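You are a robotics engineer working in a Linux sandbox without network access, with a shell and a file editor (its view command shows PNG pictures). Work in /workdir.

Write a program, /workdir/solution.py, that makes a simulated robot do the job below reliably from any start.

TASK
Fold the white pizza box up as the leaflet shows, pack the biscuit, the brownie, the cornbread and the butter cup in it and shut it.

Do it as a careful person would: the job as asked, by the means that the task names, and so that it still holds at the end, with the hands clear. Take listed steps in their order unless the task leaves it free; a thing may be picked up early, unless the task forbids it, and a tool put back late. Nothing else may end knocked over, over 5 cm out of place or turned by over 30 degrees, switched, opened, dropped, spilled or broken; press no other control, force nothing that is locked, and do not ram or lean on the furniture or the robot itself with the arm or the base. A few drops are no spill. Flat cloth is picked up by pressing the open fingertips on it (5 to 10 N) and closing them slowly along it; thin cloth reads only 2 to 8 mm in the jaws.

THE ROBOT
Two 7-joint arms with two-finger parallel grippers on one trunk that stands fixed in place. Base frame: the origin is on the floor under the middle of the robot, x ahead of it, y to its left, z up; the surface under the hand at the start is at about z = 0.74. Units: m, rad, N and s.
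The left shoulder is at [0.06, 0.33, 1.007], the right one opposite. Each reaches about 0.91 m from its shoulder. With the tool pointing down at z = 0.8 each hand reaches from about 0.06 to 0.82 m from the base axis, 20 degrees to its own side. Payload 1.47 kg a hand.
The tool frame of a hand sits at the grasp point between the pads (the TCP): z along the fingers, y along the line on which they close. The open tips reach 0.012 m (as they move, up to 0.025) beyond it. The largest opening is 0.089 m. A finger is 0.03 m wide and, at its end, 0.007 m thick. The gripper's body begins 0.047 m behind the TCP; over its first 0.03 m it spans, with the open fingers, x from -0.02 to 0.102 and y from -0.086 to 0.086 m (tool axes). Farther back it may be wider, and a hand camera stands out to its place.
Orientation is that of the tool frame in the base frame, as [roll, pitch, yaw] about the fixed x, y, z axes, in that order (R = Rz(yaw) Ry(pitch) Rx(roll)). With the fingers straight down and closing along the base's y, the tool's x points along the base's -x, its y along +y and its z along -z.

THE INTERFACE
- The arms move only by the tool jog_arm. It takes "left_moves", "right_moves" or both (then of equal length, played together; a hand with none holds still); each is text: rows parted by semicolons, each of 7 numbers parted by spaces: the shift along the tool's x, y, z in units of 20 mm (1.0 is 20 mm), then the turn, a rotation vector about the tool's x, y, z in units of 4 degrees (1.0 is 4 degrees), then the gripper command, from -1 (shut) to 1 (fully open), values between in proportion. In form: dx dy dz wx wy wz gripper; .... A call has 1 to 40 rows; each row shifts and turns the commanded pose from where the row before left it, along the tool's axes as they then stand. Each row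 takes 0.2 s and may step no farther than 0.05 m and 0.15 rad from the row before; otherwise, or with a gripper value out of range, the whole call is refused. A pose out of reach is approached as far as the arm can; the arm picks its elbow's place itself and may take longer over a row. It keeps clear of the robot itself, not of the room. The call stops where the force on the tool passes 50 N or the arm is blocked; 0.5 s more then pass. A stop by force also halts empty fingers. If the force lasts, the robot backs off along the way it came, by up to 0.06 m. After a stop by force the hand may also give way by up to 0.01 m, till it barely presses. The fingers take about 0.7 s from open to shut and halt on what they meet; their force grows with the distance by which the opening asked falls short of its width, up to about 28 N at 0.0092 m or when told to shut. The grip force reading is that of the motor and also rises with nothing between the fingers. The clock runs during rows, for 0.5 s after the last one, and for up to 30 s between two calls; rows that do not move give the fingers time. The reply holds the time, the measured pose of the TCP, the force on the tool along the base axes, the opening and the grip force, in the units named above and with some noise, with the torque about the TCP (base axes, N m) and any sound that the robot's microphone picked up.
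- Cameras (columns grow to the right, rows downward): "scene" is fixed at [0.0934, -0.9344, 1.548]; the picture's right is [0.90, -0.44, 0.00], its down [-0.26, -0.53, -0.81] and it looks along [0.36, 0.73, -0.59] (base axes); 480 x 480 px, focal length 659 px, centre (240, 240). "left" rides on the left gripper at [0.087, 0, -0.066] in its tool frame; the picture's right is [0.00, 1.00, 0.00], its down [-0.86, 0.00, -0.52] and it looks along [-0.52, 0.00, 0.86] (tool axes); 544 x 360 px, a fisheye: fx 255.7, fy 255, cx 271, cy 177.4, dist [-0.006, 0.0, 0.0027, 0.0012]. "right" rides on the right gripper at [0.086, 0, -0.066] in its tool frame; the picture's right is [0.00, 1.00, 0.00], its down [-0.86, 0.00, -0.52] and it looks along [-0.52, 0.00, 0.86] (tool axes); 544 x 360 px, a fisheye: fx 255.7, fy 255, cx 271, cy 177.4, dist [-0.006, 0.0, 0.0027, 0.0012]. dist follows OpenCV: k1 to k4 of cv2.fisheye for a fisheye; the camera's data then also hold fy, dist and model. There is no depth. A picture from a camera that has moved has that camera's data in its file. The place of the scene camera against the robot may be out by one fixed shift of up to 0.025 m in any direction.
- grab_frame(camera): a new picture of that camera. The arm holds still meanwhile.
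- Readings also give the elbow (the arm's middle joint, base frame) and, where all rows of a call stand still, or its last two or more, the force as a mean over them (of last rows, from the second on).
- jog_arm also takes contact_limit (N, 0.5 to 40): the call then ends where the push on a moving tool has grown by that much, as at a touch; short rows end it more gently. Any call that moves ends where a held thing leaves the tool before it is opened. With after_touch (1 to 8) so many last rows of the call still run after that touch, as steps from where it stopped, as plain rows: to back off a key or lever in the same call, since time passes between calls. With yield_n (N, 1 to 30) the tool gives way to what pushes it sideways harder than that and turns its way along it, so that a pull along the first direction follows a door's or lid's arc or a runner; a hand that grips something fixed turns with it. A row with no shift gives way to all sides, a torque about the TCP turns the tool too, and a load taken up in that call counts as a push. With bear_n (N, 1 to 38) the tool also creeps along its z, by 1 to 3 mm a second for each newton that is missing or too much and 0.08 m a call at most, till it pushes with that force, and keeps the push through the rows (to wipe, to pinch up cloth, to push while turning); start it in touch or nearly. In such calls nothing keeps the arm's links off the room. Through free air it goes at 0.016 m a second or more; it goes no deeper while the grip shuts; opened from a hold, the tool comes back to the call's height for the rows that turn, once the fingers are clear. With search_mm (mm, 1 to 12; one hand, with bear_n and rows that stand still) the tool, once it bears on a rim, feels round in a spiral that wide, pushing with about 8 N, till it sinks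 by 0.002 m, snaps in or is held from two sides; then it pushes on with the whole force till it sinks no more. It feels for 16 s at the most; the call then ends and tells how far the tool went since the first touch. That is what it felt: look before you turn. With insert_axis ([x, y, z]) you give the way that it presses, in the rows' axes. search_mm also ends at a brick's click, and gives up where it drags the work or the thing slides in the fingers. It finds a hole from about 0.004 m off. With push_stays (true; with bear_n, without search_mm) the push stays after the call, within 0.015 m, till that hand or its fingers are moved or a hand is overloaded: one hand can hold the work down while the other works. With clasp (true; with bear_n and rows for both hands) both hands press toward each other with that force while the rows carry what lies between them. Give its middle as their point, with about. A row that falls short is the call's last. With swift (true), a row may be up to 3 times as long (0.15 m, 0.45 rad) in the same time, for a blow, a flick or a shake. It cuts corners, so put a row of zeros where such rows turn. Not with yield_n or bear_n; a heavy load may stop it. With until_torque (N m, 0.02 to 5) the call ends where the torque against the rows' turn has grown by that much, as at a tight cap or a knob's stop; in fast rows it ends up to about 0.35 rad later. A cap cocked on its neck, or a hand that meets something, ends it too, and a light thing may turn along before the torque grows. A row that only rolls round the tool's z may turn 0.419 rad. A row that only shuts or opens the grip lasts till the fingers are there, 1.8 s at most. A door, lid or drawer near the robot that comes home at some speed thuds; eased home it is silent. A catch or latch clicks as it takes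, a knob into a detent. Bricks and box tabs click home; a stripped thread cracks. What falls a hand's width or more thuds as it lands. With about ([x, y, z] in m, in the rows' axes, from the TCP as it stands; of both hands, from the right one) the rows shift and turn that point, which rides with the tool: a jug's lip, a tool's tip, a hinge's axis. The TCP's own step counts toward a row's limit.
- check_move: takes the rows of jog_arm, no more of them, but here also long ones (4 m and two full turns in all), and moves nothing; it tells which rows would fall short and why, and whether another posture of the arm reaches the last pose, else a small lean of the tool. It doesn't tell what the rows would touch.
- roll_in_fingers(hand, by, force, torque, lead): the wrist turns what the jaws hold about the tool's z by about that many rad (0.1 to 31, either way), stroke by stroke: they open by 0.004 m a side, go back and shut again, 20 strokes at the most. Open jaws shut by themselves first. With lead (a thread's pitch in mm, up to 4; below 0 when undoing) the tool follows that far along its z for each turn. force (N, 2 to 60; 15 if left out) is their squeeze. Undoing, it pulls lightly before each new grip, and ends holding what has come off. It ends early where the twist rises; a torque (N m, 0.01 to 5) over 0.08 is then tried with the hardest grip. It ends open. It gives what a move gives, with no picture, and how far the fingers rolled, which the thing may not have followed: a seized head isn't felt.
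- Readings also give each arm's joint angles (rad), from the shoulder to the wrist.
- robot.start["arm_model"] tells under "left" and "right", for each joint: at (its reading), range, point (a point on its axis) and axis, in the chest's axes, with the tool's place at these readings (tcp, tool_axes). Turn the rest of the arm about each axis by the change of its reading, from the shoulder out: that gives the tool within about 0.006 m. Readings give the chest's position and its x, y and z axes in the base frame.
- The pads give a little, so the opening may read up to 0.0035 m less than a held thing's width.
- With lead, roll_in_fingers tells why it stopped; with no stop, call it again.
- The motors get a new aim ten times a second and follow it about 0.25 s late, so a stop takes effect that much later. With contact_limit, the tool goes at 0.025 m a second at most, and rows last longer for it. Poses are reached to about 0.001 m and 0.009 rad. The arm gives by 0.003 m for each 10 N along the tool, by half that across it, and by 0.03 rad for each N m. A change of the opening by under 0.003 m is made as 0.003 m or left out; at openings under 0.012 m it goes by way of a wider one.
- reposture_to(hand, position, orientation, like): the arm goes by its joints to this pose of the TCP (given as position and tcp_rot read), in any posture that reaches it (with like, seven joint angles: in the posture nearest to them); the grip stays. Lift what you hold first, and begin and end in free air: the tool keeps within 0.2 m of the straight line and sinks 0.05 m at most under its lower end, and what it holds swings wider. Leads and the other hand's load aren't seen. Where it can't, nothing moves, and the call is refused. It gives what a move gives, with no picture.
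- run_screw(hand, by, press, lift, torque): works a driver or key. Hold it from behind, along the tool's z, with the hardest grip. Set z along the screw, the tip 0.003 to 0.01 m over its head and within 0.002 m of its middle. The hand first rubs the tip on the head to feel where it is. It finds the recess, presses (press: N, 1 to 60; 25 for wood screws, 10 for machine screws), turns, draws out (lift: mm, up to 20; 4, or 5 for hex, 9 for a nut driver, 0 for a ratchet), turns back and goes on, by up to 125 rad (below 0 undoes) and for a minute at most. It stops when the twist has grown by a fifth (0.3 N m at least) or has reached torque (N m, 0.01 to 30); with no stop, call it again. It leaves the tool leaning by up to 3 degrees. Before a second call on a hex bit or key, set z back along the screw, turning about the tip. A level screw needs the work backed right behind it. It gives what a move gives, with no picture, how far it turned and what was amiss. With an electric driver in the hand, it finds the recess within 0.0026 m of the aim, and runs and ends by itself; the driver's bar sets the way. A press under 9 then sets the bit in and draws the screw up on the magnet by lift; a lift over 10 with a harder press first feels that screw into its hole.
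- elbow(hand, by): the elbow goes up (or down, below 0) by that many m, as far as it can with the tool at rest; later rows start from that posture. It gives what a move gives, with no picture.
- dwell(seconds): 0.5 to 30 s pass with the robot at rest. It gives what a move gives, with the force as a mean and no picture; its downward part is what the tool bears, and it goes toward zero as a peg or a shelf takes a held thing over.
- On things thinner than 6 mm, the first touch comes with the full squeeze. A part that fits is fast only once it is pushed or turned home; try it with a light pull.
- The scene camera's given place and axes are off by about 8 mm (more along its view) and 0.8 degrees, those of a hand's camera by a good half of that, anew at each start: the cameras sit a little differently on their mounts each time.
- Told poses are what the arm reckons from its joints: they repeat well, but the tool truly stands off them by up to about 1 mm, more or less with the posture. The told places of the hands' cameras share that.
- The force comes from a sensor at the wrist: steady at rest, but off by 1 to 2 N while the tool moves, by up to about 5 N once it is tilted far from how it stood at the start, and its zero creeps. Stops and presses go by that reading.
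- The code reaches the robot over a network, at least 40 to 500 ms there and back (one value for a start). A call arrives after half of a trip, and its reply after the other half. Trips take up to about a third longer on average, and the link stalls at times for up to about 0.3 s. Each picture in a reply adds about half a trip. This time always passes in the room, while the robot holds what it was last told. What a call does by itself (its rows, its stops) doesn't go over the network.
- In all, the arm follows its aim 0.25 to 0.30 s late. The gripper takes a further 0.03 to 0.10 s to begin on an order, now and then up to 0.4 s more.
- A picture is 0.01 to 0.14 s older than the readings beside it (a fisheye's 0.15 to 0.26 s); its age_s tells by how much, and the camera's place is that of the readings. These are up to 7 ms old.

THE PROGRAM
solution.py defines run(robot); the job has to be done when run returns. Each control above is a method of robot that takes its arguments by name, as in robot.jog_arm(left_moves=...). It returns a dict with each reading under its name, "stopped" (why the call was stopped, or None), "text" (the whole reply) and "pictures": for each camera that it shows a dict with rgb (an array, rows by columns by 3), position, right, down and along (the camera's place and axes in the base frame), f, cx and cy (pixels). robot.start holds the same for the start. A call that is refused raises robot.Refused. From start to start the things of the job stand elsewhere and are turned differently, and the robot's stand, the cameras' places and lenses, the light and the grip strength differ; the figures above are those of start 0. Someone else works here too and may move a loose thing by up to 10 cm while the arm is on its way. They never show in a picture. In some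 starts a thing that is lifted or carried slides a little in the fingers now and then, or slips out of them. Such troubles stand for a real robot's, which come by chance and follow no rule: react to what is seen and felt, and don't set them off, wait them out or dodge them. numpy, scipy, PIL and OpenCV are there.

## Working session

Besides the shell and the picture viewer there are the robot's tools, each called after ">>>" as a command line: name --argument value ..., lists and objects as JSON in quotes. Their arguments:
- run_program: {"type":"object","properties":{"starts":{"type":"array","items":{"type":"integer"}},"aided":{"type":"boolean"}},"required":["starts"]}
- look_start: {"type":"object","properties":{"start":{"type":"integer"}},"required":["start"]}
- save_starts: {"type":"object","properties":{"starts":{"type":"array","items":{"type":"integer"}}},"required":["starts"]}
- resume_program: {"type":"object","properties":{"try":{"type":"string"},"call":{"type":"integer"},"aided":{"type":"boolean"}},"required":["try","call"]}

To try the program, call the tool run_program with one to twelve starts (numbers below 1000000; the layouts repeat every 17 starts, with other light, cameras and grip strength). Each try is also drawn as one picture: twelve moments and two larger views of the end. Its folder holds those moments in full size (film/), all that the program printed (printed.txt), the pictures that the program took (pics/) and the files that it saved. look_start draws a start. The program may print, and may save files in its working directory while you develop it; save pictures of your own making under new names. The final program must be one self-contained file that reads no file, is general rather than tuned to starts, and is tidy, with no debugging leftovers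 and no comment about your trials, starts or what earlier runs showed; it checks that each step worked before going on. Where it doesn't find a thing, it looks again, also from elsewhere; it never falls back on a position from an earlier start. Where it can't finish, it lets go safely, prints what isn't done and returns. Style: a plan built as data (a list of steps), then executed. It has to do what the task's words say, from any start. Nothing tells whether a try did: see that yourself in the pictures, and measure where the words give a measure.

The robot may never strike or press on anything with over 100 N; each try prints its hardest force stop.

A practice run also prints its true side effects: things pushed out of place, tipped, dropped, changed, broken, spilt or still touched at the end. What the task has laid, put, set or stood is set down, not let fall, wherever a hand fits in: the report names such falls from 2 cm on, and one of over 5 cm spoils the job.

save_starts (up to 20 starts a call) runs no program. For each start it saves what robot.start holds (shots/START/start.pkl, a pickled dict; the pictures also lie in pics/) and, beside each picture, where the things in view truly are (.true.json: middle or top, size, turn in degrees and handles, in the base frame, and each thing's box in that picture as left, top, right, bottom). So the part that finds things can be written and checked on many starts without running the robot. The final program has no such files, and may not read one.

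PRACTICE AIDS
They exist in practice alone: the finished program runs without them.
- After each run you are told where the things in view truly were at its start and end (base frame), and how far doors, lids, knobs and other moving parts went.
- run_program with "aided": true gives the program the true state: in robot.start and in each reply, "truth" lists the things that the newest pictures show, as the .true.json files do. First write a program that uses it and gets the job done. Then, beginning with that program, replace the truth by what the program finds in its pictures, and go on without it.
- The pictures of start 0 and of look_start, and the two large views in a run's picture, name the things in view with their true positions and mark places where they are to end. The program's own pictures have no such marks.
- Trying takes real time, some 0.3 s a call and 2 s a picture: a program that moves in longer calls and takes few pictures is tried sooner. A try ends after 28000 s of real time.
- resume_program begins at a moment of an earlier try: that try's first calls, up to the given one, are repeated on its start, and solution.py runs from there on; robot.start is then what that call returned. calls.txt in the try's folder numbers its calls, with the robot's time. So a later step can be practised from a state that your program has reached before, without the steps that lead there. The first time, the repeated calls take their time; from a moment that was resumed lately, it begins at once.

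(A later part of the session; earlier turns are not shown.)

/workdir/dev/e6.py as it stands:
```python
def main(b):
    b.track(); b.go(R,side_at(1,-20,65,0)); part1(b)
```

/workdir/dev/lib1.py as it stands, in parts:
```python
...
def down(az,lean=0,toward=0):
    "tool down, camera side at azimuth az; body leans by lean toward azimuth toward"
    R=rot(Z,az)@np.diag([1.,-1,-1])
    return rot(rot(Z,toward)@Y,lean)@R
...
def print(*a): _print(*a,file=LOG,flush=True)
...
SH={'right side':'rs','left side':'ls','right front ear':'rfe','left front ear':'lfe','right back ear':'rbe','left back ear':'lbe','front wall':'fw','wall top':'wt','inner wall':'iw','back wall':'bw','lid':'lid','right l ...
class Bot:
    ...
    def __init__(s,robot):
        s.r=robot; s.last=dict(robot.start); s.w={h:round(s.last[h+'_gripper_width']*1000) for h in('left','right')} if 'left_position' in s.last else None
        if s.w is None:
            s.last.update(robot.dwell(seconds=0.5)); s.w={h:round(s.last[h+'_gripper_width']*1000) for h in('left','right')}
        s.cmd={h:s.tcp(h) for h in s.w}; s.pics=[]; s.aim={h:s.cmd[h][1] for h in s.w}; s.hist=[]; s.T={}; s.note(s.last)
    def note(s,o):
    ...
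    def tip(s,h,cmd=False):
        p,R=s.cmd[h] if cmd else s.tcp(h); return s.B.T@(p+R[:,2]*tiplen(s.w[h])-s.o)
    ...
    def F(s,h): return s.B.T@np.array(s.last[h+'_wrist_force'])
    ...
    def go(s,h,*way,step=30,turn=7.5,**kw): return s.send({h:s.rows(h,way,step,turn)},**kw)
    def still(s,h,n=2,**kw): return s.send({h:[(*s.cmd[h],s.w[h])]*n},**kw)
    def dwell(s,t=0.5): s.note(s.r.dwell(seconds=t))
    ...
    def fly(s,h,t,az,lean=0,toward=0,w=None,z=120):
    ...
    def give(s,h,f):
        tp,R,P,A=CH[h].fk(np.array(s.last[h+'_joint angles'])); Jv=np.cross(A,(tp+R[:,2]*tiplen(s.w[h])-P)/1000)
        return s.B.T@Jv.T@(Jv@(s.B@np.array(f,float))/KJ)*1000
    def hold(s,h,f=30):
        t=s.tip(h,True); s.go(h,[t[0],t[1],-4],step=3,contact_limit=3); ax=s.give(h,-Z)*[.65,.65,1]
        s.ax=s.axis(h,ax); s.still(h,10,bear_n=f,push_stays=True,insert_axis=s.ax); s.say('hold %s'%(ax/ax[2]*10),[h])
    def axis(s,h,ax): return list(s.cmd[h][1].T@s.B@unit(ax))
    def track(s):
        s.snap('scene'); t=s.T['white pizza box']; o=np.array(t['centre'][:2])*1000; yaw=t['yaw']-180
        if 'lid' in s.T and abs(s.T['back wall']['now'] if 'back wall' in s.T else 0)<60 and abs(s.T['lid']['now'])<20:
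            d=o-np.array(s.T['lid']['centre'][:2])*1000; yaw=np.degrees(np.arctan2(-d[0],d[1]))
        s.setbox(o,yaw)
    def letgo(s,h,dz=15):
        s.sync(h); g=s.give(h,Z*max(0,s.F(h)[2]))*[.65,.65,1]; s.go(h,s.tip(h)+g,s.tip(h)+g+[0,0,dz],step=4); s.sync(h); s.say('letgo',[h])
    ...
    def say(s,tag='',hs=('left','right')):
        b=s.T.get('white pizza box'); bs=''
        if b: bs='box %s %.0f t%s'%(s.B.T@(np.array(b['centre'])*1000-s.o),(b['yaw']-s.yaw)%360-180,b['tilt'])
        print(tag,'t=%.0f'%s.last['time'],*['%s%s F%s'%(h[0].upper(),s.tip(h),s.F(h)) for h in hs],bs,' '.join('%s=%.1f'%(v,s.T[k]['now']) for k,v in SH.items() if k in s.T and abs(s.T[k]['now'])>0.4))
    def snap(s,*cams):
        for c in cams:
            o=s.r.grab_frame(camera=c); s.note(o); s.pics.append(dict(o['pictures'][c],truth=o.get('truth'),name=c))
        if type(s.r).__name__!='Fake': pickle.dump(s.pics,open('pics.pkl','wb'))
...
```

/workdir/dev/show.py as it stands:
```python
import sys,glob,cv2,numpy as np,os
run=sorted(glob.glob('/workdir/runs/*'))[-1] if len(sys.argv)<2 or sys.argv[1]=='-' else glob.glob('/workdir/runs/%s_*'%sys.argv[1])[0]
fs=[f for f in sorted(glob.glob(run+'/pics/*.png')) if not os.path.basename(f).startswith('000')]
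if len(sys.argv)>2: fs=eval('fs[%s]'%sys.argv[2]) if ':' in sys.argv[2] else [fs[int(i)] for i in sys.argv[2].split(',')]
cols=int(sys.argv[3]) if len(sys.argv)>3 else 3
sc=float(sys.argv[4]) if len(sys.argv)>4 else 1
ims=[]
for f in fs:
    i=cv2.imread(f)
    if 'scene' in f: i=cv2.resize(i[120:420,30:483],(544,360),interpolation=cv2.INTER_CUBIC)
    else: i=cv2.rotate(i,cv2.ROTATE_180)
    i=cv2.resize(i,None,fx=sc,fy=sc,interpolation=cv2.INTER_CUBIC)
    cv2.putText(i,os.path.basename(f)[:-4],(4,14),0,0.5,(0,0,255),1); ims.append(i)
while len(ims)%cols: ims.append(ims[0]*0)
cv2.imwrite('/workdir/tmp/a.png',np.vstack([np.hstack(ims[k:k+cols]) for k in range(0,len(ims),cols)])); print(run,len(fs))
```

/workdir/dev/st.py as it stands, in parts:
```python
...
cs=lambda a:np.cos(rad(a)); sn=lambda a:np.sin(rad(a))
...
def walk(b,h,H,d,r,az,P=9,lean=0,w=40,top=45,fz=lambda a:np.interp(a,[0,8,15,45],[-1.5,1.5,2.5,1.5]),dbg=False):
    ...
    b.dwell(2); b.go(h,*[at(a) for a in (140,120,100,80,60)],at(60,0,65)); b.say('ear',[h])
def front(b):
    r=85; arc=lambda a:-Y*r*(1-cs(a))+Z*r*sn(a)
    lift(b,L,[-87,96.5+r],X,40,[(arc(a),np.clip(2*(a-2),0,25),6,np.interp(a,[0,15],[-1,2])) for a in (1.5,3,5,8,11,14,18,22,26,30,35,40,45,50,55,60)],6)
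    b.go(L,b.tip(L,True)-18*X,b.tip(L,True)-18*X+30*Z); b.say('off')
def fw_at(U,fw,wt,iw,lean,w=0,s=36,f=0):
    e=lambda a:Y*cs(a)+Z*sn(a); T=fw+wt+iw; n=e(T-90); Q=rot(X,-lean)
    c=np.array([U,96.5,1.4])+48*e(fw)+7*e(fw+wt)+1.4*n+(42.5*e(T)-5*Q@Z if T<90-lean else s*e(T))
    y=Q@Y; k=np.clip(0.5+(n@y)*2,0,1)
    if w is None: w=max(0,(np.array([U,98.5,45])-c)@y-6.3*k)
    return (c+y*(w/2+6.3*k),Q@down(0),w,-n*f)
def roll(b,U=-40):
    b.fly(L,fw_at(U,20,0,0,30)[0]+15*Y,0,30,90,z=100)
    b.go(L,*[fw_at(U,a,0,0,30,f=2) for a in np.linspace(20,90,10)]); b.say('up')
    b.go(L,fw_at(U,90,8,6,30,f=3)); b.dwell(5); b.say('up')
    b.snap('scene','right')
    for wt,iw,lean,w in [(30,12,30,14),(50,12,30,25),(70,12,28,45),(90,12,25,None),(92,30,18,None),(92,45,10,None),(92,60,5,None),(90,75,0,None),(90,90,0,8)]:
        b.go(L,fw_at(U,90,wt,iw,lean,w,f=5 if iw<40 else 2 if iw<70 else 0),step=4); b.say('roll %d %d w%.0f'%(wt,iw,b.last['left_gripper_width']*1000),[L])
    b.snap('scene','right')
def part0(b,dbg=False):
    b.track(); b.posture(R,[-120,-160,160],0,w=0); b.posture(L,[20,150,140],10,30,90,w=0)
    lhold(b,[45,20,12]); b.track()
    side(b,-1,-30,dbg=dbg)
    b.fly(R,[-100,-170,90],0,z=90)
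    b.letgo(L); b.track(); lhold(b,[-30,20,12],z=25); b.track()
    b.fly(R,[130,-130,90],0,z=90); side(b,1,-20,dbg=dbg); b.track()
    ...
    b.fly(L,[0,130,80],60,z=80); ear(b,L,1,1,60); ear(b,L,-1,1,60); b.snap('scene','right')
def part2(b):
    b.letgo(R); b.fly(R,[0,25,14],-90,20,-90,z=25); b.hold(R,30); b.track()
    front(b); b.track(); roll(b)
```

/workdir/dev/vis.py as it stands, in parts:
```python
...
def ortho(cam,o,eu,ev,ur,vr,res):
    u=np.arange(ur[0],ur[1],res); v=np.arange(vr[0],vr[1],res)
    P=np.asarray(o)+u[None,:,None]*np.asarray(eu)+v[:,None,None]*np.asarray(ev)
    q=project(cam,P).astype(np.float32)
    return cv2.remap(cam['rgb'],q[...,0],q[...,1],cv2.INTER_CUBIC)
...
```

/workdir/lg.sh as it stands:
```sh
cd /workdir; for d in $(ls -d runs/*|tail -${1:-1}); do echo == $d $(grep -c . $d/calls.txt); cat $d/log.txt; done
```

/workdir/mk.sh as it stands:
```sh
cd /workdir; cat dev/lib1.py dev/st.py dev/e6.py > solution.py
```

```bash
sh /workdir/lg.sh
```

```text
== runs/026_start0 81
ear t=111 R[ 65.5 -61.1  10.9] F[-0.5 -0.   0.3] box [0. 0. 1.] 0 t0 rs=78.9 ls=72.9 rfe=-1.3 lfe=-1.3 rbe=-1.4 lbe=156.5
ear t=117 R[  65.8 -125.7   73.6] F[ 0.  -0.2  0.3] box [0. 0. 1.] 0 t0 rs=78.9 ls=72.9 rfe=-1.3 lfe=-1.3 lbe=89.0
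ear t=128 R[-63.1 -62.    9.3] F[ 0.3 -0.2  0.3] box [0. 0. 1.] 0 t0 rs=76.1 ls=72.9 rfe=-1.3 lfe=-1.3 rbe=158.8 lbe=89.0
ear t=133 R[ -66.  -125.7   74.7] F[ 0.1 -0.1  0.3] box [0. 0. 1.] 0 t0 rs=76.1 ls=72.9 rfe=-1.3 rbe=91.2 lbe=89.0
hold [ 4.7  2.4 10. ] t=142 R[ -0.1 -49.8   3.7] F[ 3.9  1.  24.6] box [0. 0. 1.] 0 t0 rs=76.3 ls=72.9 rfe=-1.3 lfe=-1.3 rbe=91.0 lbe=89.0
letgo t=145 L[-30.8  21.3  12.1] F[-0.4 -0.  -1.1] box [0. 0. 1.] 0 t0 rs=76.3 ls=72.9 rfe=-1.3 lfe=-1.3 rbe=91.1 lbe=89.0
ear t=157 L[65.1 61.5 10.5] F[-0.6 -0.   0.2] box [0. 0. 1.] 0 t0 rs=76.1 ls=74.4 rfe=-1.3 lfe=155.8 rbe=91.2 lbe=89.0
ear t=163 L[ 66.5 125.8  75.6] F[-0.1 -0.  -0.2] box [0. 0. 1.] 0 t0 rs=76.1 ls=74.4 lfe=88.6 rbe=91.3 lbe=89.0
ear t=172 L[-63.2  60.8  10.4] F[ 0.5  0.4 -0.2] box [0. 0. 1.] 0 t0 rs=77.4 ls=74.4 rfe=159.0 lfe=88.6 rbe=91.2 lbe=89.0
ear t=177 L[-66.3 125.3  75.6] F[ 0.   0.  -0.3] box [0. 0. 1.] 0 t0 rs=77.3 ls=74.4 rfe=89.6 lfe=88.6 rbe=91.2 lbe=89.0
```

```bash
cd /workdir && python3 dev/show.py - -2: 2 1.3
```

```text
/workdir/runs/026_start0 2
```

View /workdir/tmp/a.png

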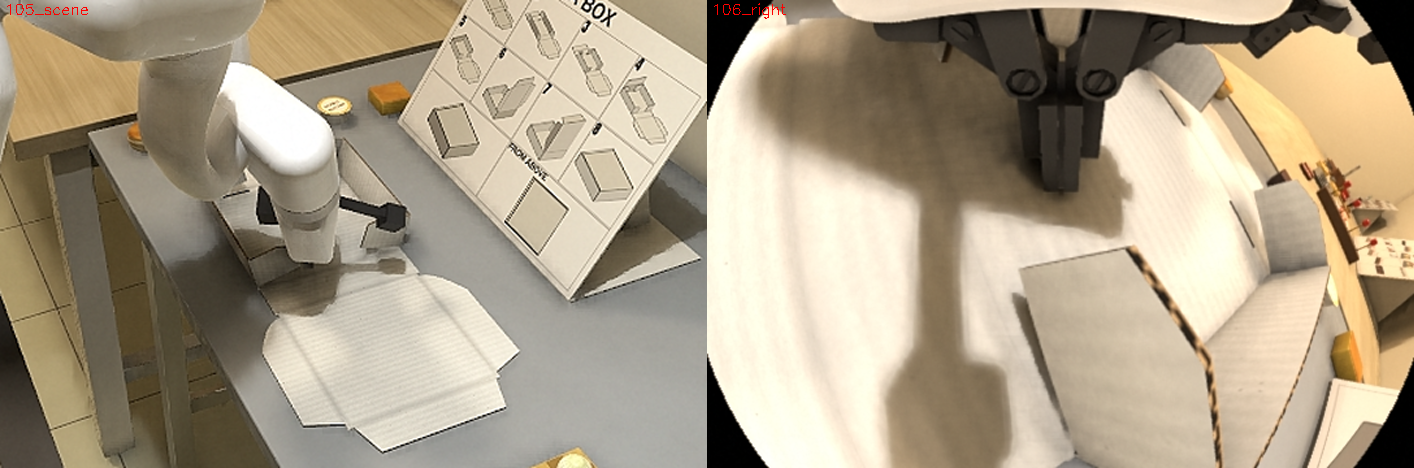

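```bash
cd /workdir/tmp && cat > t2.py <<'E'
import pickle,sys,cv2,numpy as np
sys.path.insert(0,'../dev'); import vis
LAY=pickle.load(open('../dev/layouts.pkl','rb'))
ims=[]
for n in range(17):
  t=LAY[n]['white pizza box']; o=np.array([*t['centre'][:2],.74]); a=np.radians(t['yaw']-180); eu=np.array([np.cos(a),np.sin(a),0]); ev=np.array([-np.sin(a),np.cos(a),0])
  print(n,*['%s(%d,%d)'%(k[:3],(LAY[n][k]['centre']-o)@eu*1000,(LAY[n][k]['centre']-o)@ev*1000) for k in('biscuit','brownie','cornbread','butter cup') if k in LAY[n]])
  c=pickle.load(open(f'../shots/{n}/start.pkl','rb'))['pictures']['scene']
  im=np.ascontiguousarray(vis.ortho(c,o,eu,-ev,(-.35,.35),(-.45,.45),.003)); cv2.putText(im,str(n),(5,20),0,.7,(255,0,0),2); ims.append(im)
ims.append(im*0)
cv2.imwrite('a.png',np.vstack([np.hstack(ims[k:k+6]) for k in(0,6,12)])[...,::-1])
E
python3 t2.py
```

```text
0 bis(-124,255) bro(43,252) cor(232,214) but(142,213)
1 bis(-45,304) bro(33,293) cor(205,305) but(254,179)
2 bis(-153,243) bro(-189,125) cor(-60,287) but(62,340)
3 bis(-129,180) bro(33,257) cor(220,145) but(-45,259)
4 bis(-118,312) bro(-8,332) cor(147,259) but(271,282)
5 bis(-189,264) bro(54,254) cor(194,401) but(84,357)
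6 bis(-204,166) bro(-194,298) cor(-31,274) but(123,219)
7 bis(-146,260) bro(59,262) cor(144,222) but(279,264)
8 bis(58,354) bro(-103,257) cor(123,289) but(-148,196)
9 bis(-120,269) bro(24,265) cor(119,273) but(205,324)
10 bis(-117,238) bro(-41,242) cor(96,248) but(199,210)
11 bis(-125,273) bro(-293,155) cor(-50,331) but(-220,212)
12 bis(-146,264) bro(-71,248) cor(65,255) but(161,287)
13 bis(-141,202) bro(-52,230) cor(39,258) but(116,259)
14 bis(-188,229) bro(14,279) cor(-95,247) but(143,257)
15 bis(-119,242) bro(9,357) cor(29,256) but(117,282)
16 bis(-203,147) bro(-7,254) cor(-101,255) but(79,334)
```

View /workdir/tmp/a.png

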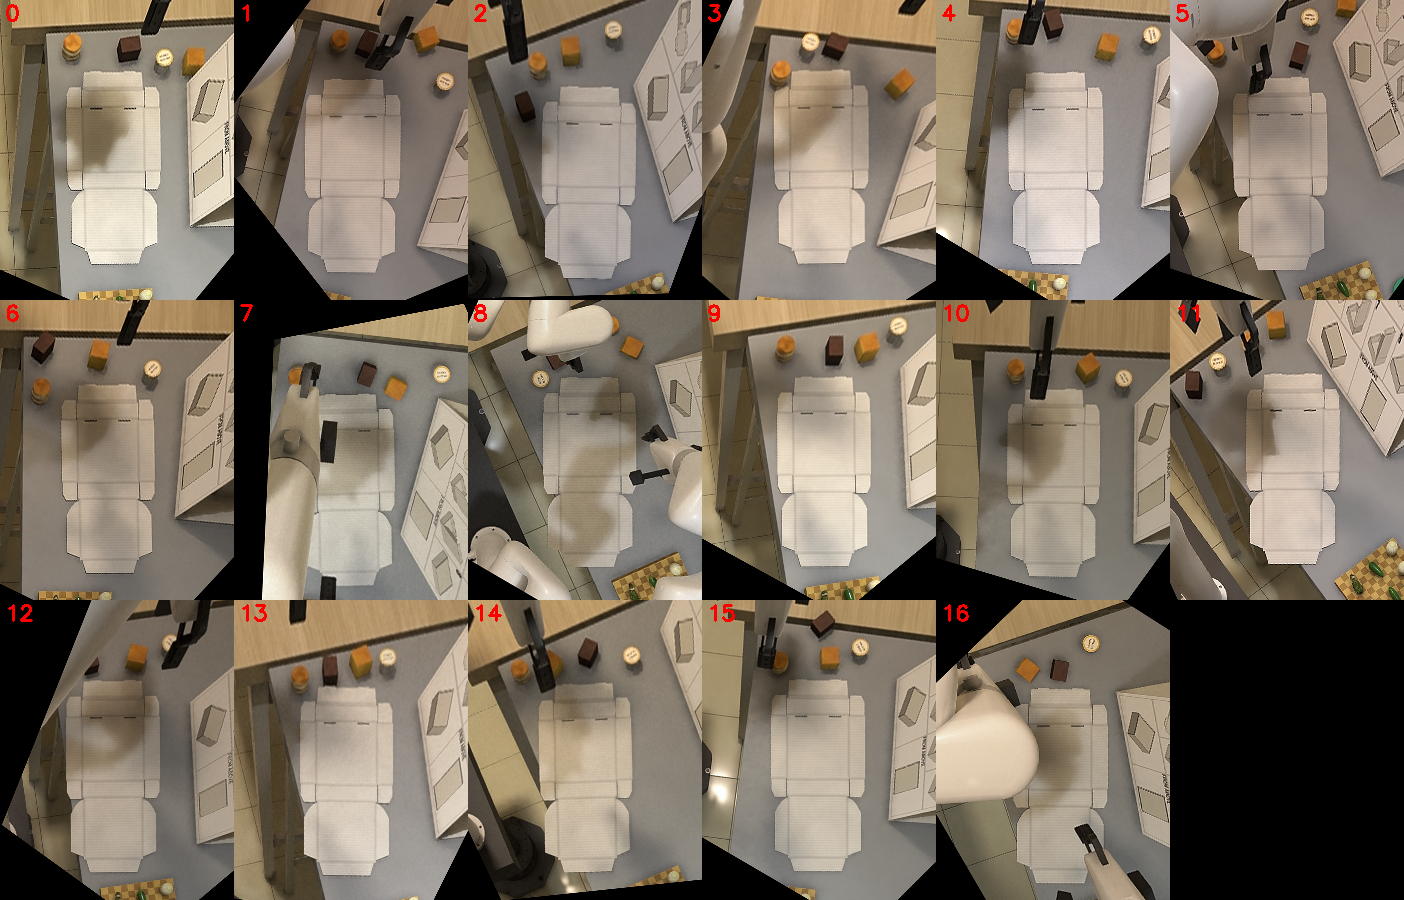

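```bash
cd /workdir && python3 - <<'E'
s=open('dev/st.py').read()
i=s.index('def front'); j=s.index('def fw_at')
s=s[:i]+'''def front(b,U=-50,dbg=False):
    walk(b,L,[U,96.5],-Y,100,-90,P=6,lean=15,w=20,top=70,fz=lambda a:np.interp(a,[0,5,15,45],[-1.5,0.5,1.5,1]),dbg=dbg)
    b.dwell(3); b.go(L,b.tip(L,True)+55*Y); b.say('off')
'''+s[j:]
s=s.replace("b.fly(L,fw_at(U,20,0,0,30)[0]+15*Y,0,30,90,z=100)","b.fly(L,fw_at(U,35,0,0,30)[0]+15*Y,0,30,90,z=90)").replace("np.linspace(20,90,10)]); b.say('up')","np.linspace(35,90,8)]); b.say('up')")
i=s.index('def part2')
s=s[:i]+'''def part2(b):
    b.letgo(R); b.fly(R,[0,-25,12],-10,25,-100,z=25); b.hold(R,28); b.track()
    front(b,dbg=True); b.track(); roll(b)
'''
open('dev/st.py','w').write(s)
open('dev/e6.py','w').write("def main(b):\n    b.track(); part2(b)\n")
E
sh mk.sh
```

```text
(no output)
```

>>> resume_program --try "026_start0" --call 81 --aided true

```text
start 0: the program ran to its end; ended at 249 s after 40 calls; force stops 0; side effects: pie box is still touched; pie box right front ear is still touched; picture: runs/027_start0/film.png
truly, at the start (base frame, m): white pizza box middle [0.528, -0.017, 0.741], turned 177.0 degrees; biscuit middle [0.417, 0.245, 0.752], turned -11.0 degrees; white pizza box inside top [0.528, -0.019, 0.743], turned 177.0 degrees; brownie middle [0.585, 0.233, 0.751], turned 6.0 degrees; cornbread middle [0.771, 0.185, 0.752], turned 85.0 degrees; butter cup middle [0.681, 0.189, 0.75], turned 15.0 degrees; white pizza box right back ear middle [0.407, -0.132, 0.741], turned to 0.0 degrees (shut 90.0, open 0.0); white pizza box back wall middle [0.522, -0.138, 0.741], turned to -0.0 degrees (shut 90.0, open 0.0); white pizza box right side middle [0.413, -0.012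, 0.741], turned to 0.0 degrees (shut 90.0, open 0.0); white pizza box right lid wing middle [0.411, -0.252, 0.741], turned to 0.0 degrees (shut 90.0, open 0.0); white pizza box lid middle [0.517, -0.253, 0.741], turned to 0.0 degrees (shut 90.0, open 0.0); white pizza box left back ear middle [0.638, -0.143, 0.741], turned to 0.0 degrees (shut 90.0, open 0.0); white pizza box left side middle [0.644, -0.023, 0.741], turned to 0.0 degrees (shut 90.0, open 0.0); white pizza box right front ear middle [0.419, 0.11, 0.741], turned to -0.0 degrees (shut 90.0, open 0.0); white pizza box left lid wing middle [0.622, -0.262, 0.741], turned to 0.0 degrees (shut 90.0, open 0.0); white pizza box front wall middle [0.534, 0.103, 0.741], turned to -0.0 degrees (shut 90.0, open 0.0)
truly, at the end (base frame, m): white pizza box middle [0.526, -0.02, 0.741], turned 178.0 degrees; biscuit middle [0.417, 0.245, 0.752], turned -11.0 degrees; white pizza box inside top [0.526, -0.022, 0.743], turned 178.0 degrees; cornbread middle [0.771, 0.185, 0.752], turned 85.0 degrees; butter cup middle [0.681, 0.189, 0.75], turned 15.0 degrees; white pizza box right front ear middle [0.467, 0.074, 0.765], turned to 92.8 degrees (shut 90.0, open 0.0); white pizza box front wall middle [0.53, 0.098, 0.752], turned to 25.8 degrees (shut 90.0, open 0.0); white pizza box wall top middle [0.531, 0.122, 0.765], turned to 13.5 degrees (shut 90.0, open 0.0); white pizza box inner wall middle [0.532, 0.142, 0.783], turned to 2.7 degrees (shut 90.0, open 0.0); white pizza box right back ear middle [0.458, -0.11, 0.765], turned to 91.1 degrees (shut 90.0, open 0.0); white pizza box back wall middle [0.522, -0.141, 0.741], turned to 0.0 degrees (shut 90.0, open 0.0); white pizza box left back ear middle [0.594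, -0.116, 0.772], turned to 89.0 degrees (shut 90.0, open 0.0); white pizza box right side middle [0.435, -0.017, 0.766], turned to 90.7 degrees (shut 90.0, open 0.0); white pizza box left front ear middle [0.599, 0.071, 0.772], turned to 88.6 degrees (shut 90.0, open 0.0); white pizza box left side middle [0.624, -0.024, 0.765], turned to 74.4 degrees (shut 90.0, open 0.0); white pizza box lid middle [0.517, -0.256, 0.741], turned to -0.0 degrees (shut 90.0, open 0.0)
truly, parts that move: white pizza box right back ear turns from 90 (shut) to 0 (open) degrees: 0 at the start, -1.4 to 159.4 on the way, 91.1 at the end; white pizza box back wall turns from 90 (shut) to 0 (open) degrees: -0 at the start, -0 to -0 on the way, 0 at the end; white pizza box right side turns from 90 (shut) to 0 (open) degrees: 0 at the start, 0 to 90.7 on the way, 90.7 at the end; white pizza box right lid wing turns from 90 (shut) to 0 (open) degrees: 0 at the start, 0 to 0 on the way, 0 at the end; white pizza box lid turns from 90 (shut) to 0 (open) degrees: 0 at the start, 0 to 0 on the way, -0 at the end; white pizza box left back ear turns from 90 (shut) to 0 (open) degrees: 0 at the start, -1.4 to 156.5 on the way, 89 at the end; white pizza box left side turns from 90 (shut) to 0 (open) degrees: 0 at the start, 0 to 80.9 on the way, 74.4 at the end; white pizza box right front ear turns from 90 (shut) to 0 (open) degrees: -0 at the start, -1.3 to 159.3 on the way, 92.8 at the end
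```

```bash
sh /workdir/lg.sh | sed 's/rbe=[0-9.]*//;s/lbe=[0-9.]*//'
```

```text
== runs/027_start0 121
letgo t=181 R[ -0.5 -49.7  16.4] F[ 0.2  0.1 -0.4] box [0. 0. 2.] 0 t0 rs=77.3 ls=74.4 rfe=89.6 lfe=88.6  
hold [ 4.7  2.3 10. ] t=188 R[  1.  -25.5   3.3] F[ 4.8  2.4 28.4] box [0. 0. 1.] 0 t0 rs=77.3 ls=74.4 rfe=89.6 lfe=88.6  
walk t=200 L[-47.5 216.4   0.6] F[ 0.1 10.7  2.5] box [0. 0. 1.] 0 t0 rs=77.3 ls=74.4 rfe=89.6 lfe=88.6  
walk t=202 L[-47.7 215.1   3.4] F[-0.2  8.6 -0.1] box [-1. -1.  1.] 0 t0 rs=77.3 ls=74.4 rfe=89.6 lfe=88.6   fw=1.9 wt=1.2 iw=0.9
walk t=204 L[-50.8 215.3   3.4] F[0.2 9.4 0.4] box [-1. -1.  1.] 0 t0 rs=77.3 ls=74.4 rfe=89.6 lfe=88.6   fw=1.8 wt=1.3 iw=1.1
walk t=207 L[-48.2 207.3  17.6] F[-2.5  8.9  0.8] box [-1. -1.  1.] 0 t0 rs=77.3 ls=74.4 rfe=89.6 lfe=88.6   fw=6.9 wt=9.1 iw=8.4
walk t=208 L[-48.6 198.4  35.8] F[0.5 5.3 0.3] box [-1. -1.  1.] 0 t0 rs=77.3 ls=74.4 rfe=89.6 lfe=88.6   fw=15.1 wt=12.6 iw=11.5
walk t=210 L[-49.  188.7  51.5] F[ 1.5  3.2 -0.5] box [-1. -1.  1.] 0 t0 rs=77.3 ls=74.4 rfe=89.6 lfe=88.6   fw=25.7 wt=12.6 iw=11.5
walk t=212 L[-49.2 174.9  66. ] F[ 0.8  2.5 -0.2] box [-1. -1.  1.] 0 t0 rs=77.3 ls=74.4 rfe=89.6 lfe=88.6   fw=38.1 wt=11.5 iw=10.4
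walk t=214 L[-49.9 158.3  77.6] F[ 0.9  1.6 -0.9] box [-1. -1.  1.] 0 t0 rs=77.3 ls=74.4 rfe=89.6 lfe=88.6   fw=51.4 wt=9.9 iw=8.9
walk t=216 L[-50.2 140.3  86. ] F[-0.1  1.6 -0.5] box [-1. -1.  1.] 0 t0 rs=77.3 ls=74.4 rfe=89.6 lfe=88.6   fw=64.5 wt=8.3 iw=7.3
off t=221 L[-49.6 195.3  86. ] F[ 0.1 -0.2 -0.3] R[ -0.4 -27.3   3.5] F[ 1.6 -1.7 31.7] box [-1. -1.  1.] 0 t0 rs=77.3 ls=74.4 rfe=89.6 lfe=88.6   fw=33.1 wt=0.8 iw=0.9
up t=229 L[-40.3 101.1  89.7] F[-0.1 -0.2 -1.2] R[  0.5 -26.9   3.4] F[ 1.3 -2.2 30.6] box [ 0. -1.  1.] 0 t0 rs=77.3 ls=74.4 rfe=89.5 lfe=88.6   fw=33.4 wt=13.5 iw=2.7
up t=235 L[-40.9  91.5  88.9] F[-0.2 -0.2 -1.1] R[  0.5 -26.8   3.3] F[ 1.1 -2.2 30.9] box [ 0. -1.  1.] 0 t0 rs=77.3 ls=74.4 rfe=89.5 lfe=88.6   fw=33.4 wt=13.5 iw=2.7
roll 30 12 w14 t=238 L[-42.5  78.3  75.4] F[-0.2 -0.1 -1.1] box [ 0. -1.  1.] 0 t0 rs=77.3 ls=74.4 rfe=89.5 lfe=88.6   fw=33.4 wt=13.5 iw=2.7
roll 50 12 w25 t=239 L[-42.7  71.   62.6] F[-0.2 -0.2 -1. ] box [ 0. -1.  1.] 0 t0 rs=77.3 ls=74.4 rfe=89.5 lfe=88.6   fw=33.4 wt=13.5 iw=2.7
roll 70 12 w45 t=241 L[-35.8  75.8  51.1] F[6.2 1.2 5.8] box [ 0. -1.  1.] 0 t0 rs=85.1 ls=74.4 rfe=74.4 lfe=88.6   fw=25.6 wt=13.5 iw=2.7
roll 90 12 w41 t=242 L[-37.3  73.4  36.6] F[ 4.2 -0.8  3.7] box [ 0. -1.  1.] 0 t0 rs=85.1 ls=74.4 rfe=90.8 lfe=88.6   fw=25.8 wt=13.5 iw=2.7
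roll 92 30 w37 t=244 L[-37.9  75.4  26.1] F[ 2.8 -1.1  3.5] box [ 0. -1.  1.] 0 t0 rs=86.2 ls=74.4 rfe=95.6 lfe=88.6   fw=25.8 wt=13.5 iw=2.7
roll 92 45 w33 t=245 L[-37.9  79.3  23. ] F[ 2.8 -0.7  3.7] box [ 0. -1.  1.] 0 t0 rs=86.7 ls=74.4 rfe=96.7 lfe=88.6   fw=25.8 wt=13.5 iw=2.7
roll 92 60 w28 t=246 L[-36.5  83.7  20.1] F[ 3.5 -0.4  4.5] box [ 0. -1.  1.] 0 t0 rs=89.1 ls=74.4 rfe=96.7 lfe=88.6   fw=25.8 wt=13.5 iw=2.7
roll 90 75 w28 t=248 L[-36.   87.   19.6] F[ 4.3 -0.5  5.5] box [ 0. -1.  1.] 0 t0 rs=89.5 ls=74.4 rfe=94.9 lfe=88.6   fw=25.8 wt=13.5 iw=2.7
roll 90 90 w28 t=249 L[-35.1  88.9  18.7] F[ 5.7 -2.1  5.4] box [ 0. -1.  1.] 0 t0 rs=90.7 ls=74.4 rfe=92.9 lfe=88.6   fw=25.8 wt=13.5 iw=2.7
```

```bash
cd /workdir && python3 - <<'E'
s=open('dev/st.py').read()
s=s.replace("b.dwell(3); b.go(L,b.tip(L,True)+55*Y); b.say('off')","front2(b,U)\ndef front2(b,U=-50):\n    b.go(L,*[([U,96.5+97*cs(a)+14,97*sn(a)-14],down(-90,10,90),20) for a in (75,85,95,102)]); b.dwell(5); b.say('up'); b.go(L,b.tip(L,True)+75*Y); b.say('off')")
s=s.replace("(42.5*e(T)-5*Q@Z if T<90-lean else s*e(T))","(42.5*e(T)-np.interp(T+lean,[60,90],[18,10])*Q@Z if T<90-lean else s*e(T))").replace("s=36,f=0","s=33,f=0")
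i=s.index('def roll'); j=s.index('def part0')
s=s[:i]+'''def roll(b,U=0):
    b.fly(L,fw_at(U,48,0,0,15)[0]+15*Y,0,15,90,w=0,z=100)
    b.go(L,*[fw_at(U,a,(a-48)/6,(a-48)/6,15,f=1) for a in np.linspace(48,90,6)]); b.say('up')
    for wt,iw,lean,w in [(30,12,20,14),(50,12,25,25),(70,12,25,45),(90,12,25,None),(92,30,18,None),(92,45,10,None),(92,60,5,None),(90,75,0,None),(90,90,0,8)]:
        b.go(L,fw_at(U,90,wt,iw,lean,w,f=5 if iw<40 else 2 if iw<70 else 0),step=4); b.say('roll %d %d w%.0f'%(wt,iw,b.last['left_gripper_width']*1000),[L])
        if (wt,iw)==(90,12): b.snap('scene','left')
    b.snap('scene','left')
'''+s[j:]
open('dev/st.py','w').write(s)
open('dev/e6.py','w').write("def main(b):\n    b.track(); front2(b); roll(b)\n")
s=open('dev/lib1.py').read()
s=s.replace("""' '.join('%s=%.1f'%(v,s.T[k]['now']) for k,v in SH.items() if k in s.T and abs(s.T[k]['now'])>0.4))""","""' '.join('%s=%.1f'%(v,s.T[k]['now']) for k,v in SH.items() if k in s.T and abs(s.T[k]['now']-s.seen.get(k,0))>0.8))
        s.seen.update({k:s.T[k]['now'] for k in SH if k in s.T and abs(s.T[k]['now']-s.seen.get(k,0))>0.8})""").replace("s.hist=[];","s.seen={};")
open('dev/lib1.py','w').write(s)
E
sh mk.sh; grep -n "21[4-9]\.. s" runs/027_start0/calls.txt
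```

```text
99:99 214.3 s jog_arm
100:100 216.2 s jog_arm
101:101 219.9 s dwell
```

>>> resume_program --try "027_start0" --call 100 --aided true

```text
start 0: the program ran to its end; ended at 242 s after 18 calls; force stops 1, the hardest at 54 N; side effects: pie box is still touched; pie box roll is still touched; pie box inner is still touched; picture: runs/028_start0/film.png
truly, at the start (base frame, m): white pizza box middle [0.528, -0.017, 0.741], turned 177.0 degrees; biscuit middle [0.417, 0.245, 0.752], turned -11.0 degrees; white pizza box inside top [0.528, -0.019, 0.743], turned 177.0 degrees; brownie middle [0.585, 0.233, 0.751], turned 6.0 degrees; cornbread middle [0.771, 0.185, 0.752], turned 85.0 degrees; butter cup middle [0.681, 0.189, 0.75], turned 15.0 degrees; white pizza box right back ear middle [0.407, -0.132, 0.741], turned to 0.0 degrees (shut 90.0, open 0.0); white pizza box back wall middle [0.522, -0.138, 0.741], turned to -0.0 degrees (shut 90.0, open 0.0); white pizza box right side middle [0.413, -0.012, 0.741], turned to 0.0 degrees (shut 90.0, open 0.0); white pizza box right lid wing middle [0.411, -0.252, 0.741], turned to 0.0 degrees (shut 90.0, open 0.0); white pizza box lid middle [0.517, -0.253, 0.741], turned to 0.0 degrees (shut 90.0, open 0.0); white pizza box left back ear middle [0.638, -0.143, 0.741], turned to 0.0 degrees (shut 90.0, open 0.0); white pizza box left side middle [0.644, -0.023, 0.741], turned to 0.0 degrees (shut 90.0, open 0.0); white pizza box right front ear middle [0.419, 0.11, 0.741], turned to -0.0 degrees (shut 90.0, open 0.0); white pizza box left lid wing middle [0.622, -0.262, 0.741], turned to 0.0 degrees (shut 90.0, open 0.0); white pizza box front wall middle [0.534, 0.103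, 0.741], turned to -0.0 degrees (shut 90.0, open 0.0)
truly, at the end (base frame, m): white pizza box middle [0.527, -0.02, 0.741], turned 178.0 degrees; biscuit middle [0.417, 0.245, 0.752], turned -11.0 degrees; white pizza box inside top [0.527, -0.021, 0.743], turned 178.0 degrees; brownie middle [0.585, 0.233, 0.751], turned 6.0 degrees; cornbread middle [0.771, 0.185, 0.752], turned 85.0 degrees; butter cup middle [0.681, 0.189, 0.75], turned 15.0 degrees; white pizza box wall top middle [0.53, 0.064, 0.79], turned to 58.1 degrees (shut 90.0, open 0.0); white pizza box inner wall middle [0.529, 0.038, 0.795], turned to 9.3 degrees (shut 90.0, open 0.0); white pizza box front wall middle [0.53, 0.072, 0.765], turned to 101.5 degrees (shut 90.0, open 0.0); white pizza box back wall middle [0.522, -0.14, 0.741], turned to 0.0 degrees (shut 90.0, open 0.0); white pizza box right back ear middle [0.45, -0.11, 0.773], turned to 91.2 degrees (shut 90.0, open 0.0); white pizza box left front ear middle [0.611, 0.047, 0.77], turned to 143.0 degrees (shut 90.0, open 0.0); white pizza box left back ear middle [0.596, -0.116, 0.773], turned to 89.0 degrees (shut 90.0, open 0.0); white pizza box right front ear middle [0.447, 0.053, 0.77], turned to 143.0 degrees (shut 90.0, open 0.0); white pizza box right side middle [0.428, -0.016, 0.765], turned to 72.3 degrees (shut 90.0, open 0.0); white pizza box left side middle [0.625, -0.023, 0.765], turned to 72.3 degrees (shut 90.0, open 0.0)
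truly, parts that move: white pizza box right back ear turns from 90 (shut) to 0 (open) degrees: 0 at the start, 0 to 91.2 on the way, 91.2 at the end; white pizza box back wall turns from 90 (shut) to 0 (open) degrees: -0 at the start, -0 to -0 on the way, 0 at the end; white pizza box right side turns from 90 (shut) to 0 (open) degrees: 0 at the start, 0 to 77.3 on the way, 72.3 at the end; white pizza box right lid wing turns from 90 (shut) to 0 (open) degrees: 0 at the start, 0 to 0 on the way, 0 at the end; white pizza box lid turns from 90 (shut) to 0 (open) degrees: 0 at the start, 0 to 0 on the way, 0 at the end; white pizza box left back ear turns from 90 (shut) to 0 (open) degrees: 0 at the start, 0 to 89 on the way, 89 at the end; white pizza box left side turns from 90 (shut) to 0 (open) degrees: 0 at the start, 0 to 74.4 on the way, 72.3 at the end; white pizza box right front ear turns from 90 (shut) to 0 (open) degrees: -0 at the start, -0 to 145.4 on the way, 143 at the end
```

```bash
sh /workdir/lg.sh; cd /workdir; python3 dev/show.py - -4: 2 1.2
```

```text
== runs/028_start0 118
up t=224 L[-49.8  91.3  80.8] F[1.3 2.8 0. ] R[  0.8 -26.3   3.6] F[ 1.5 -1.3 32. ] box [ 0. -1.  1.] 0 t0 rs=75.5 ls=72.1 rfe=121.7 lfe=113.3 rbe=91.2 lbe=89.0 fw=96.2 wt=11.1 iw=9.3
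off t=225 L[-50.6 165.   80.9] F[ 0.1 -0.1 -0.5] R[  0.8 -26.3   3.6] F[ 1.6 -1.5 32. ] box [ 0. -1.  1.] 0 t0 rfe=89.6 lfe=88.6 fw=56.9 wt=1.6 iw=1.6
up t=232 L[ 0.  94.6 87.5] F[ 0.5  1.5 -1. ] R[  0.8 -26.2   3.6] F[ 1.5 -1.2 31.9] box [0. 0. 1.] 0 t0 rfe=98.8 lfe=97.0 fw=92.5 wt=6.2 iw=5.2
roll 30 12 w14 t=234 L[-0.5 83.3 77.7] F[1.2 2.1 3. ] box [0. 0. 1.] 0 t0 rs=74.4 rfe=126.6 lfe=118.0 fw=97.4 wt=14.1 iw=11.8
roll 50 12 w25 t=235 L[-0.8 76.1 64.8] F[0.9 0.9 4.5] box [0. 0. 1.] 0 t0 rs=72.9 ls=69.5 rfe=142.7 lfe=133.2 fw=101.1 wt=28.9 iw=12.8
roll 70 12 w46 t=237 L[-0.6 75.7 49.5] F[-0.4 -0.5  4.7] box [0. 0. 1.] 0 t0 rs=70.8 rfe=141.4 lfe=137.7 fw=102.2 wt=50.0
roll 90 12 w39 t=238 L[-0.3 71.8 47.5] F[-9.2  3.4 23.7] box [0. 0. 1.] 0 t0 rs=72.0 ls=71.5 rfe=142.4 lfe=142.9 wt=53.2
roll 92 30 w36 t=240 L[ 0.2 71.6 48.6] F[-17.4   4.4  39.4] box [ 0. -1.  1.] 0 t0 rs=73.1 ls=72.8 rfe=145.4 lfe=145.7 wt=56.3
   !! ['stopped in row 2 (left hand): the force on the tool passed its limit at 54 N (the readings are from after the stop); the commanded pose is now the mea']
 t=241 L[ 2.  71.2 53.1] F[-1.2  2.3  4.8] R[  1.  -26.1   4.9] F[-1.3 -1.7  4.1] box [ 1. -1.  1.] 0 t0 rfe=144.1 lfe=143.7 fw=101.3 wt=58.1 iw=9.3
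EXC RuntimeError('stopped') [('run', 156), ('main', 247), ('roll', 229), ('go', 101), ('send', 97)]
/workdir/runs/028_start0 4
```

View /workdir/tmp/a.png

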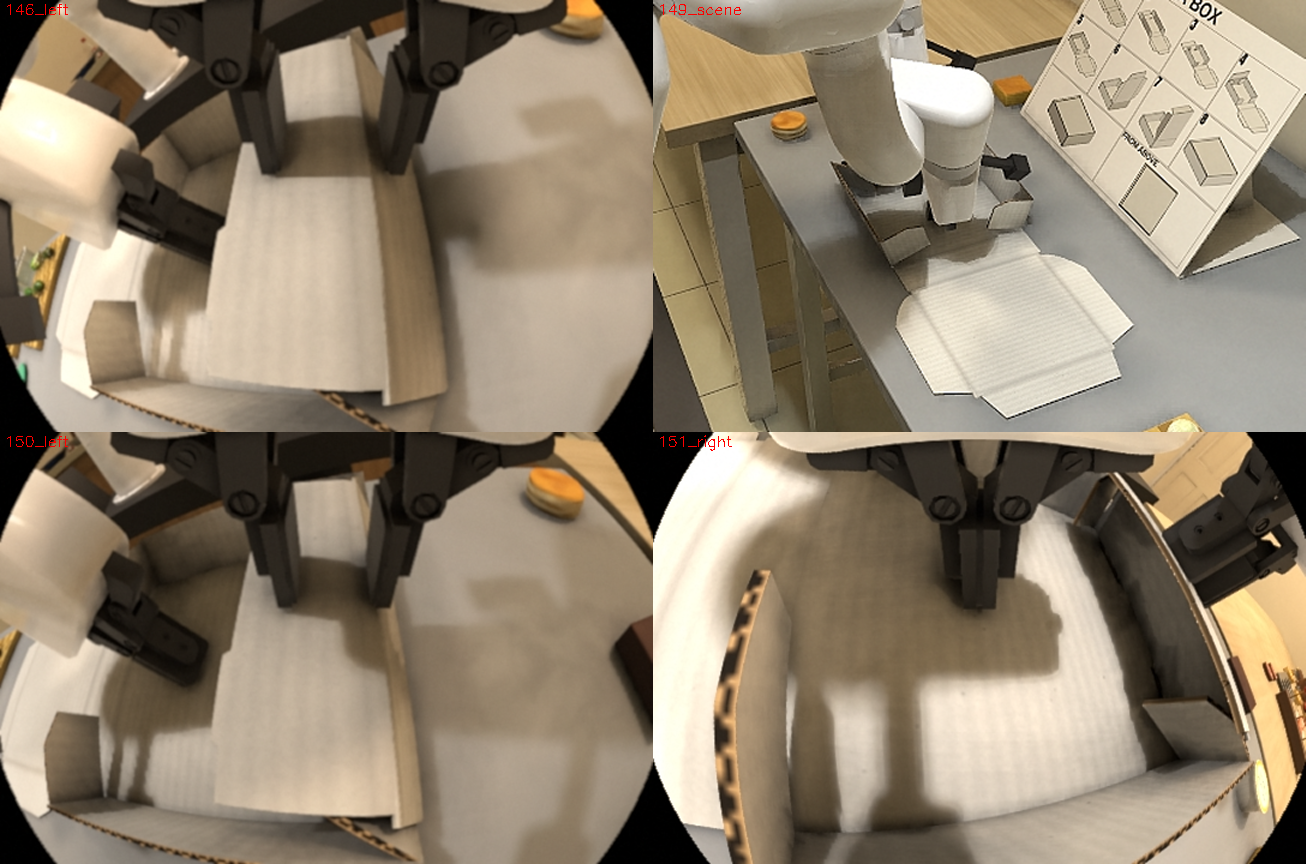

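```bash
cd /workdir && python3 - <<'E'
s=open('dev/st.py').read()
s=s.replace("def part0","""def earhold(b,f=16):
    b.letgo(R); b.fly(R,[0,-97,70],90,10,-90,w=88,z=80); b.track()
    b.go(R,[0,-97,38],step=3,contact_limit=7); b.say('ears',[R]); b.snap('right')
    b.ax=b.axis(R,b.give(R,-Z)*[.65,.65,1]); b.still(R,10,bear_n=f,push_stays=True,insert_axis=b.ax); b.say('ears',[R]); b.snap('right')
def part0""")
s=s.replace("        if (wt,iw)==(90,12)","        if b.F(L)[2]>20: raise RuntimeError('jam')\n        if (wt,iw)==(90,12)")
open('dev/st.py','w').write(s)
open('dev/e6.py','w').write("def main(b):\n    b.track(); earhold(b); roll(b); b.go(L,(b.tip(L,True),None,40)); b.say('open'); b.go(L,b.tip(L,True)+60*Z); b.letgo(R); b.snap('scene','right'); b.say('free')\n")
E
sh mk.sh; grep "22[4-7]\.. s" runs/028_start0/calls.txt
```

```text
104 225.0 s jog_arm
```

>>> resume_program --try "028_start0" --call 104 --aided true

```text
start 0: the program ran to its end; ended at 256 s after 22 calls; force stops 0; side effects: pie box is still touched; pie box front is still touched; pie box roll is still touched; pie box right back ear is still touched; pie box left back ear is still touched; picture: runs/029_start0/film.png
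truly, at the start (base frame, m): white pizza box middle [0.528, -0.017, 0.741], turned 177.0 degrees; biscuit middle [0.417, 0.245, 0.752], turned -11.0 degrees; white pizza box inside top [0.528, -0.019, 0.743], turned 177.0 degrees; brownie middle [0.585, 0.233, 0.751], turned 6.0 degrees; cornbread middle [0.771, 0.185, 0.752], turned 85.0 degrees; butter cup middle [0.681, 0.189, 0.75], turned 15.0 degrees; white pizza box right back ear middle [0.407, -0.132, 0.741], turned to 0.0 degrees (shut 90.0, open 0.0); white pizza box back wall middle [0.522, -0.138, 0.741], turned to -0.0 degrees (shut 90.0, open 0.0); white pizza box right side middle [0.413, -0.012, 0.741], turned to 0.0 degrees (shut 90.0, open 0.0); white pizza box right lid wing middle [0.411, -0.252, 0.741], turned to 0.0 degrees (shut 90.0, open 0.0); white pizza box lid middle [0.517, -0.253, 0.741], turned to 0.0 degrees (shut 90.0, open 0.0); white pizza box left back ear middle [0.638, -0.143, 0.741], turned to 0.0 degrees (shut 90.0, open 0.0); white pizza box left side middle [0.644, -0.023, 0.741], turned to 0.0 degrees (shut 90.0, open 0.0); white pizza box right front ear middle [0.419, 0.11, 0.741], turned to -0.0 degrees (shut 90.0, open 0.0); white pizza box left lid wing middle [0.622, -0.262, 0.741], turned to 0.0 degrees (shut 90.0, open 0.0); white pizza box front wall middle [0.534, 0.103, 0.741], turned to -0.0 degrees (shut 90.0, open 0.0)
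truly, at the end (base frame, m): white pizza box middle [0.506, -0.057, 0.741], turned 174.0 degrees; biscuit middle [0.417, 0.245, 0.752], turned -11.0 degrees; white pizza box inside top [0.506, -0.059, 0.743], turned 174.0 degrees; brownie middle [0.585, 0.233, 0.751], turned 6.0 degrees; cornbread middle [0.771, 0.185, 0.752], turned 85.0 degrees; white pizza box wall top middle [0.514, 0.029, 0.792], turned to 15.4 degrees (shut 90.0, open 0.0); white pizza box front wall middle [0.515, 0.035, 0.765], turned to 100.7 degrees (shut 90.0, open 0.0); white pizza box inner wall middle [0.513, 0.016, 0.816], turned to 1.5 degrees (shut 90.0, open 0.0); white pizza box back wall middle [0.494, -0.177, 0.741], turned to 0.0 degrees (shut 90.0, open 0.0); white pizza box left back ear middle [0.579, -0.139, 0.77], turned to 134.8 degrees (shut 90.0, open 0.0); white pizza box right back ear middle [0.422, -0.128, 0.771], turned to 122.0 degrees (shut 90.0, open 0.0); white pizza box left front ear middle [0.593, 0.006, 0.77], turned to 139.3 degrees (shut 90.0, open 0.0); white pizza box right front ear middle [0.431, 0.02, 0.769], turned to 145.6 degrees (shut 90.0, open 0.0); white pizza box left side middle [0.604, -0.067, 0.764], turned to 71.7 degrees (shut 90.0, open 0.0); white pizza box right side middle [0.408, -0.047, 0.765], turned to 73.8 degrees (shut 90.0, open 0.0); white pizza box lid middle [0.483, -0.292, 0.741], turned to -0.0 degrees (shut 90.0, open 0.0)
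truly, parts that move: white pizza box right back ear turns from 90 (shut) to 0 (open) degrees: 0 at the start, 0 to 123.1 on the way, 122 at the end; white pizza box back wall turns from 90 (shut) to 0 (open) degrees: -0 at the start, -0 to 1.8 on the way, 0 at the end; white pizza box right side turns from 90 (shut) to 0 (open) degrees: 0 at the start, 0 to 92 on the way, 73.8 at the end; white pizza box right lid wing turns from 90 (shut) to 0 (open) degrees: 0 at the start, 0 to 0 on the way, 0 at the end; white pizza box lid turns from 90 (shut) to 0 (open) degrees: 0 at the start, 0 to 0 on the way, -0 at the end; white pizza box left back ear turns from 90 (shut) to 0 (open) degrees: 0 at the start, 0 to 135.1 on the way, 134.8 at the end; white pizza box left side turns from 90 (shut) to 0 (open) degrees: 0 at the start, 0 to 80.4 on the way, 71.7 at the end; white pizza box right front ear turns from 90 (shut) to 0 (open) degrees: -0 at the start, -0 to 147 on the way, 145.6 at the end
```

```bash
sh /workdir/lg.sh; cd /workdir; python3 dev/show.py - -8: 3 0.9
```

```text
== runs/029_start0 126
letgo t=228 R[ -0.7 -22.9  14.4] F[-0.   0.2 -0.2] box [-0.  1.  1.] 0 t0 rs=75.4 ls=72.0 rfe=89.6 lfe=88.6 rbe=91.2 lbe=89.0 fw=56.6 wt=1.6 iw=1.6
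ears t=237 R[  0.9 -96.5  41.6] F[-0.4 -0.1  4.5] box [ 2.  -0.9  1. ] 1 t0 rs=84.8 ls=76.5 fw=55.2
ears t=240 R[ -10.3 -101.5   19.4] F[ 0.1 -0.4  5.8] box [ 0. -1.  1.] 1 t0 rs=92.0 ls=80.4 rbe=88.6
up t=247 L[ 1.  95.8 86.8] F[ 0.2  2.1 -0.2] R[ -13.2 -104.9   10.3] F[ 3.2 -1.  11.1] box [-7.  -0.2  5. ] -0 t2 lfe=90.6 rbe=86.7 fw=90.1 wt=7.4 iw=6.0 bw=1.8
roll 30 12 w14 t=248 L[-0.5 84.8 74.4] F[1.5 3.1 0.8] box [-9.  -1.3  2. ] -0 t0 lfe=93.2 wt=20.9 iw=12.8 bw=0.1
roll 50 12 w26 t=250 L[ 0.1 76.7 64.4] F[-0.2  2.   4.7] box [-9.8 -6.3  1. ] -0 t0 lfe=95.0 rbe=93.1 lbe=95.7 wt=29.5 iw=12.0
roll 70 12 w46 t=252 L[ 0.  79.7 46.6] F[-0.5  3.2  2.6] box [-18.8 -35.7   1. ] -3 t0 rs=90.2 ls=75.9 rfe=94.6 lfe=93.6 rbe=123.1 lbe=135.0 wt=19.0 iw=4.4
roll 90 12 w37 t=254 L[ 1.  77.9 37.1] F[-2.9  5.   8.5] box [-18.8 -36.7   1. ] -4 t0 rs=81.5 rfe=125.2 lfe=105.9 fw=93.9 wt=15.8 iw=1.5
roll 92 30 w34 t=255 L[ 1.4 74.6 37.9] F[-7.4  2.  22.7] box [-18.8 -36.7   1. ] -4 t0 rs=74.3 ls=71.9 rfe=147.0 lfe=139.3 rbe=122.1 fw=100.6
EXC RuntimeError('jam') [('run', 156), ('main', 252), ('roll', 230)]
/workdir/runs/029_start0 8
```

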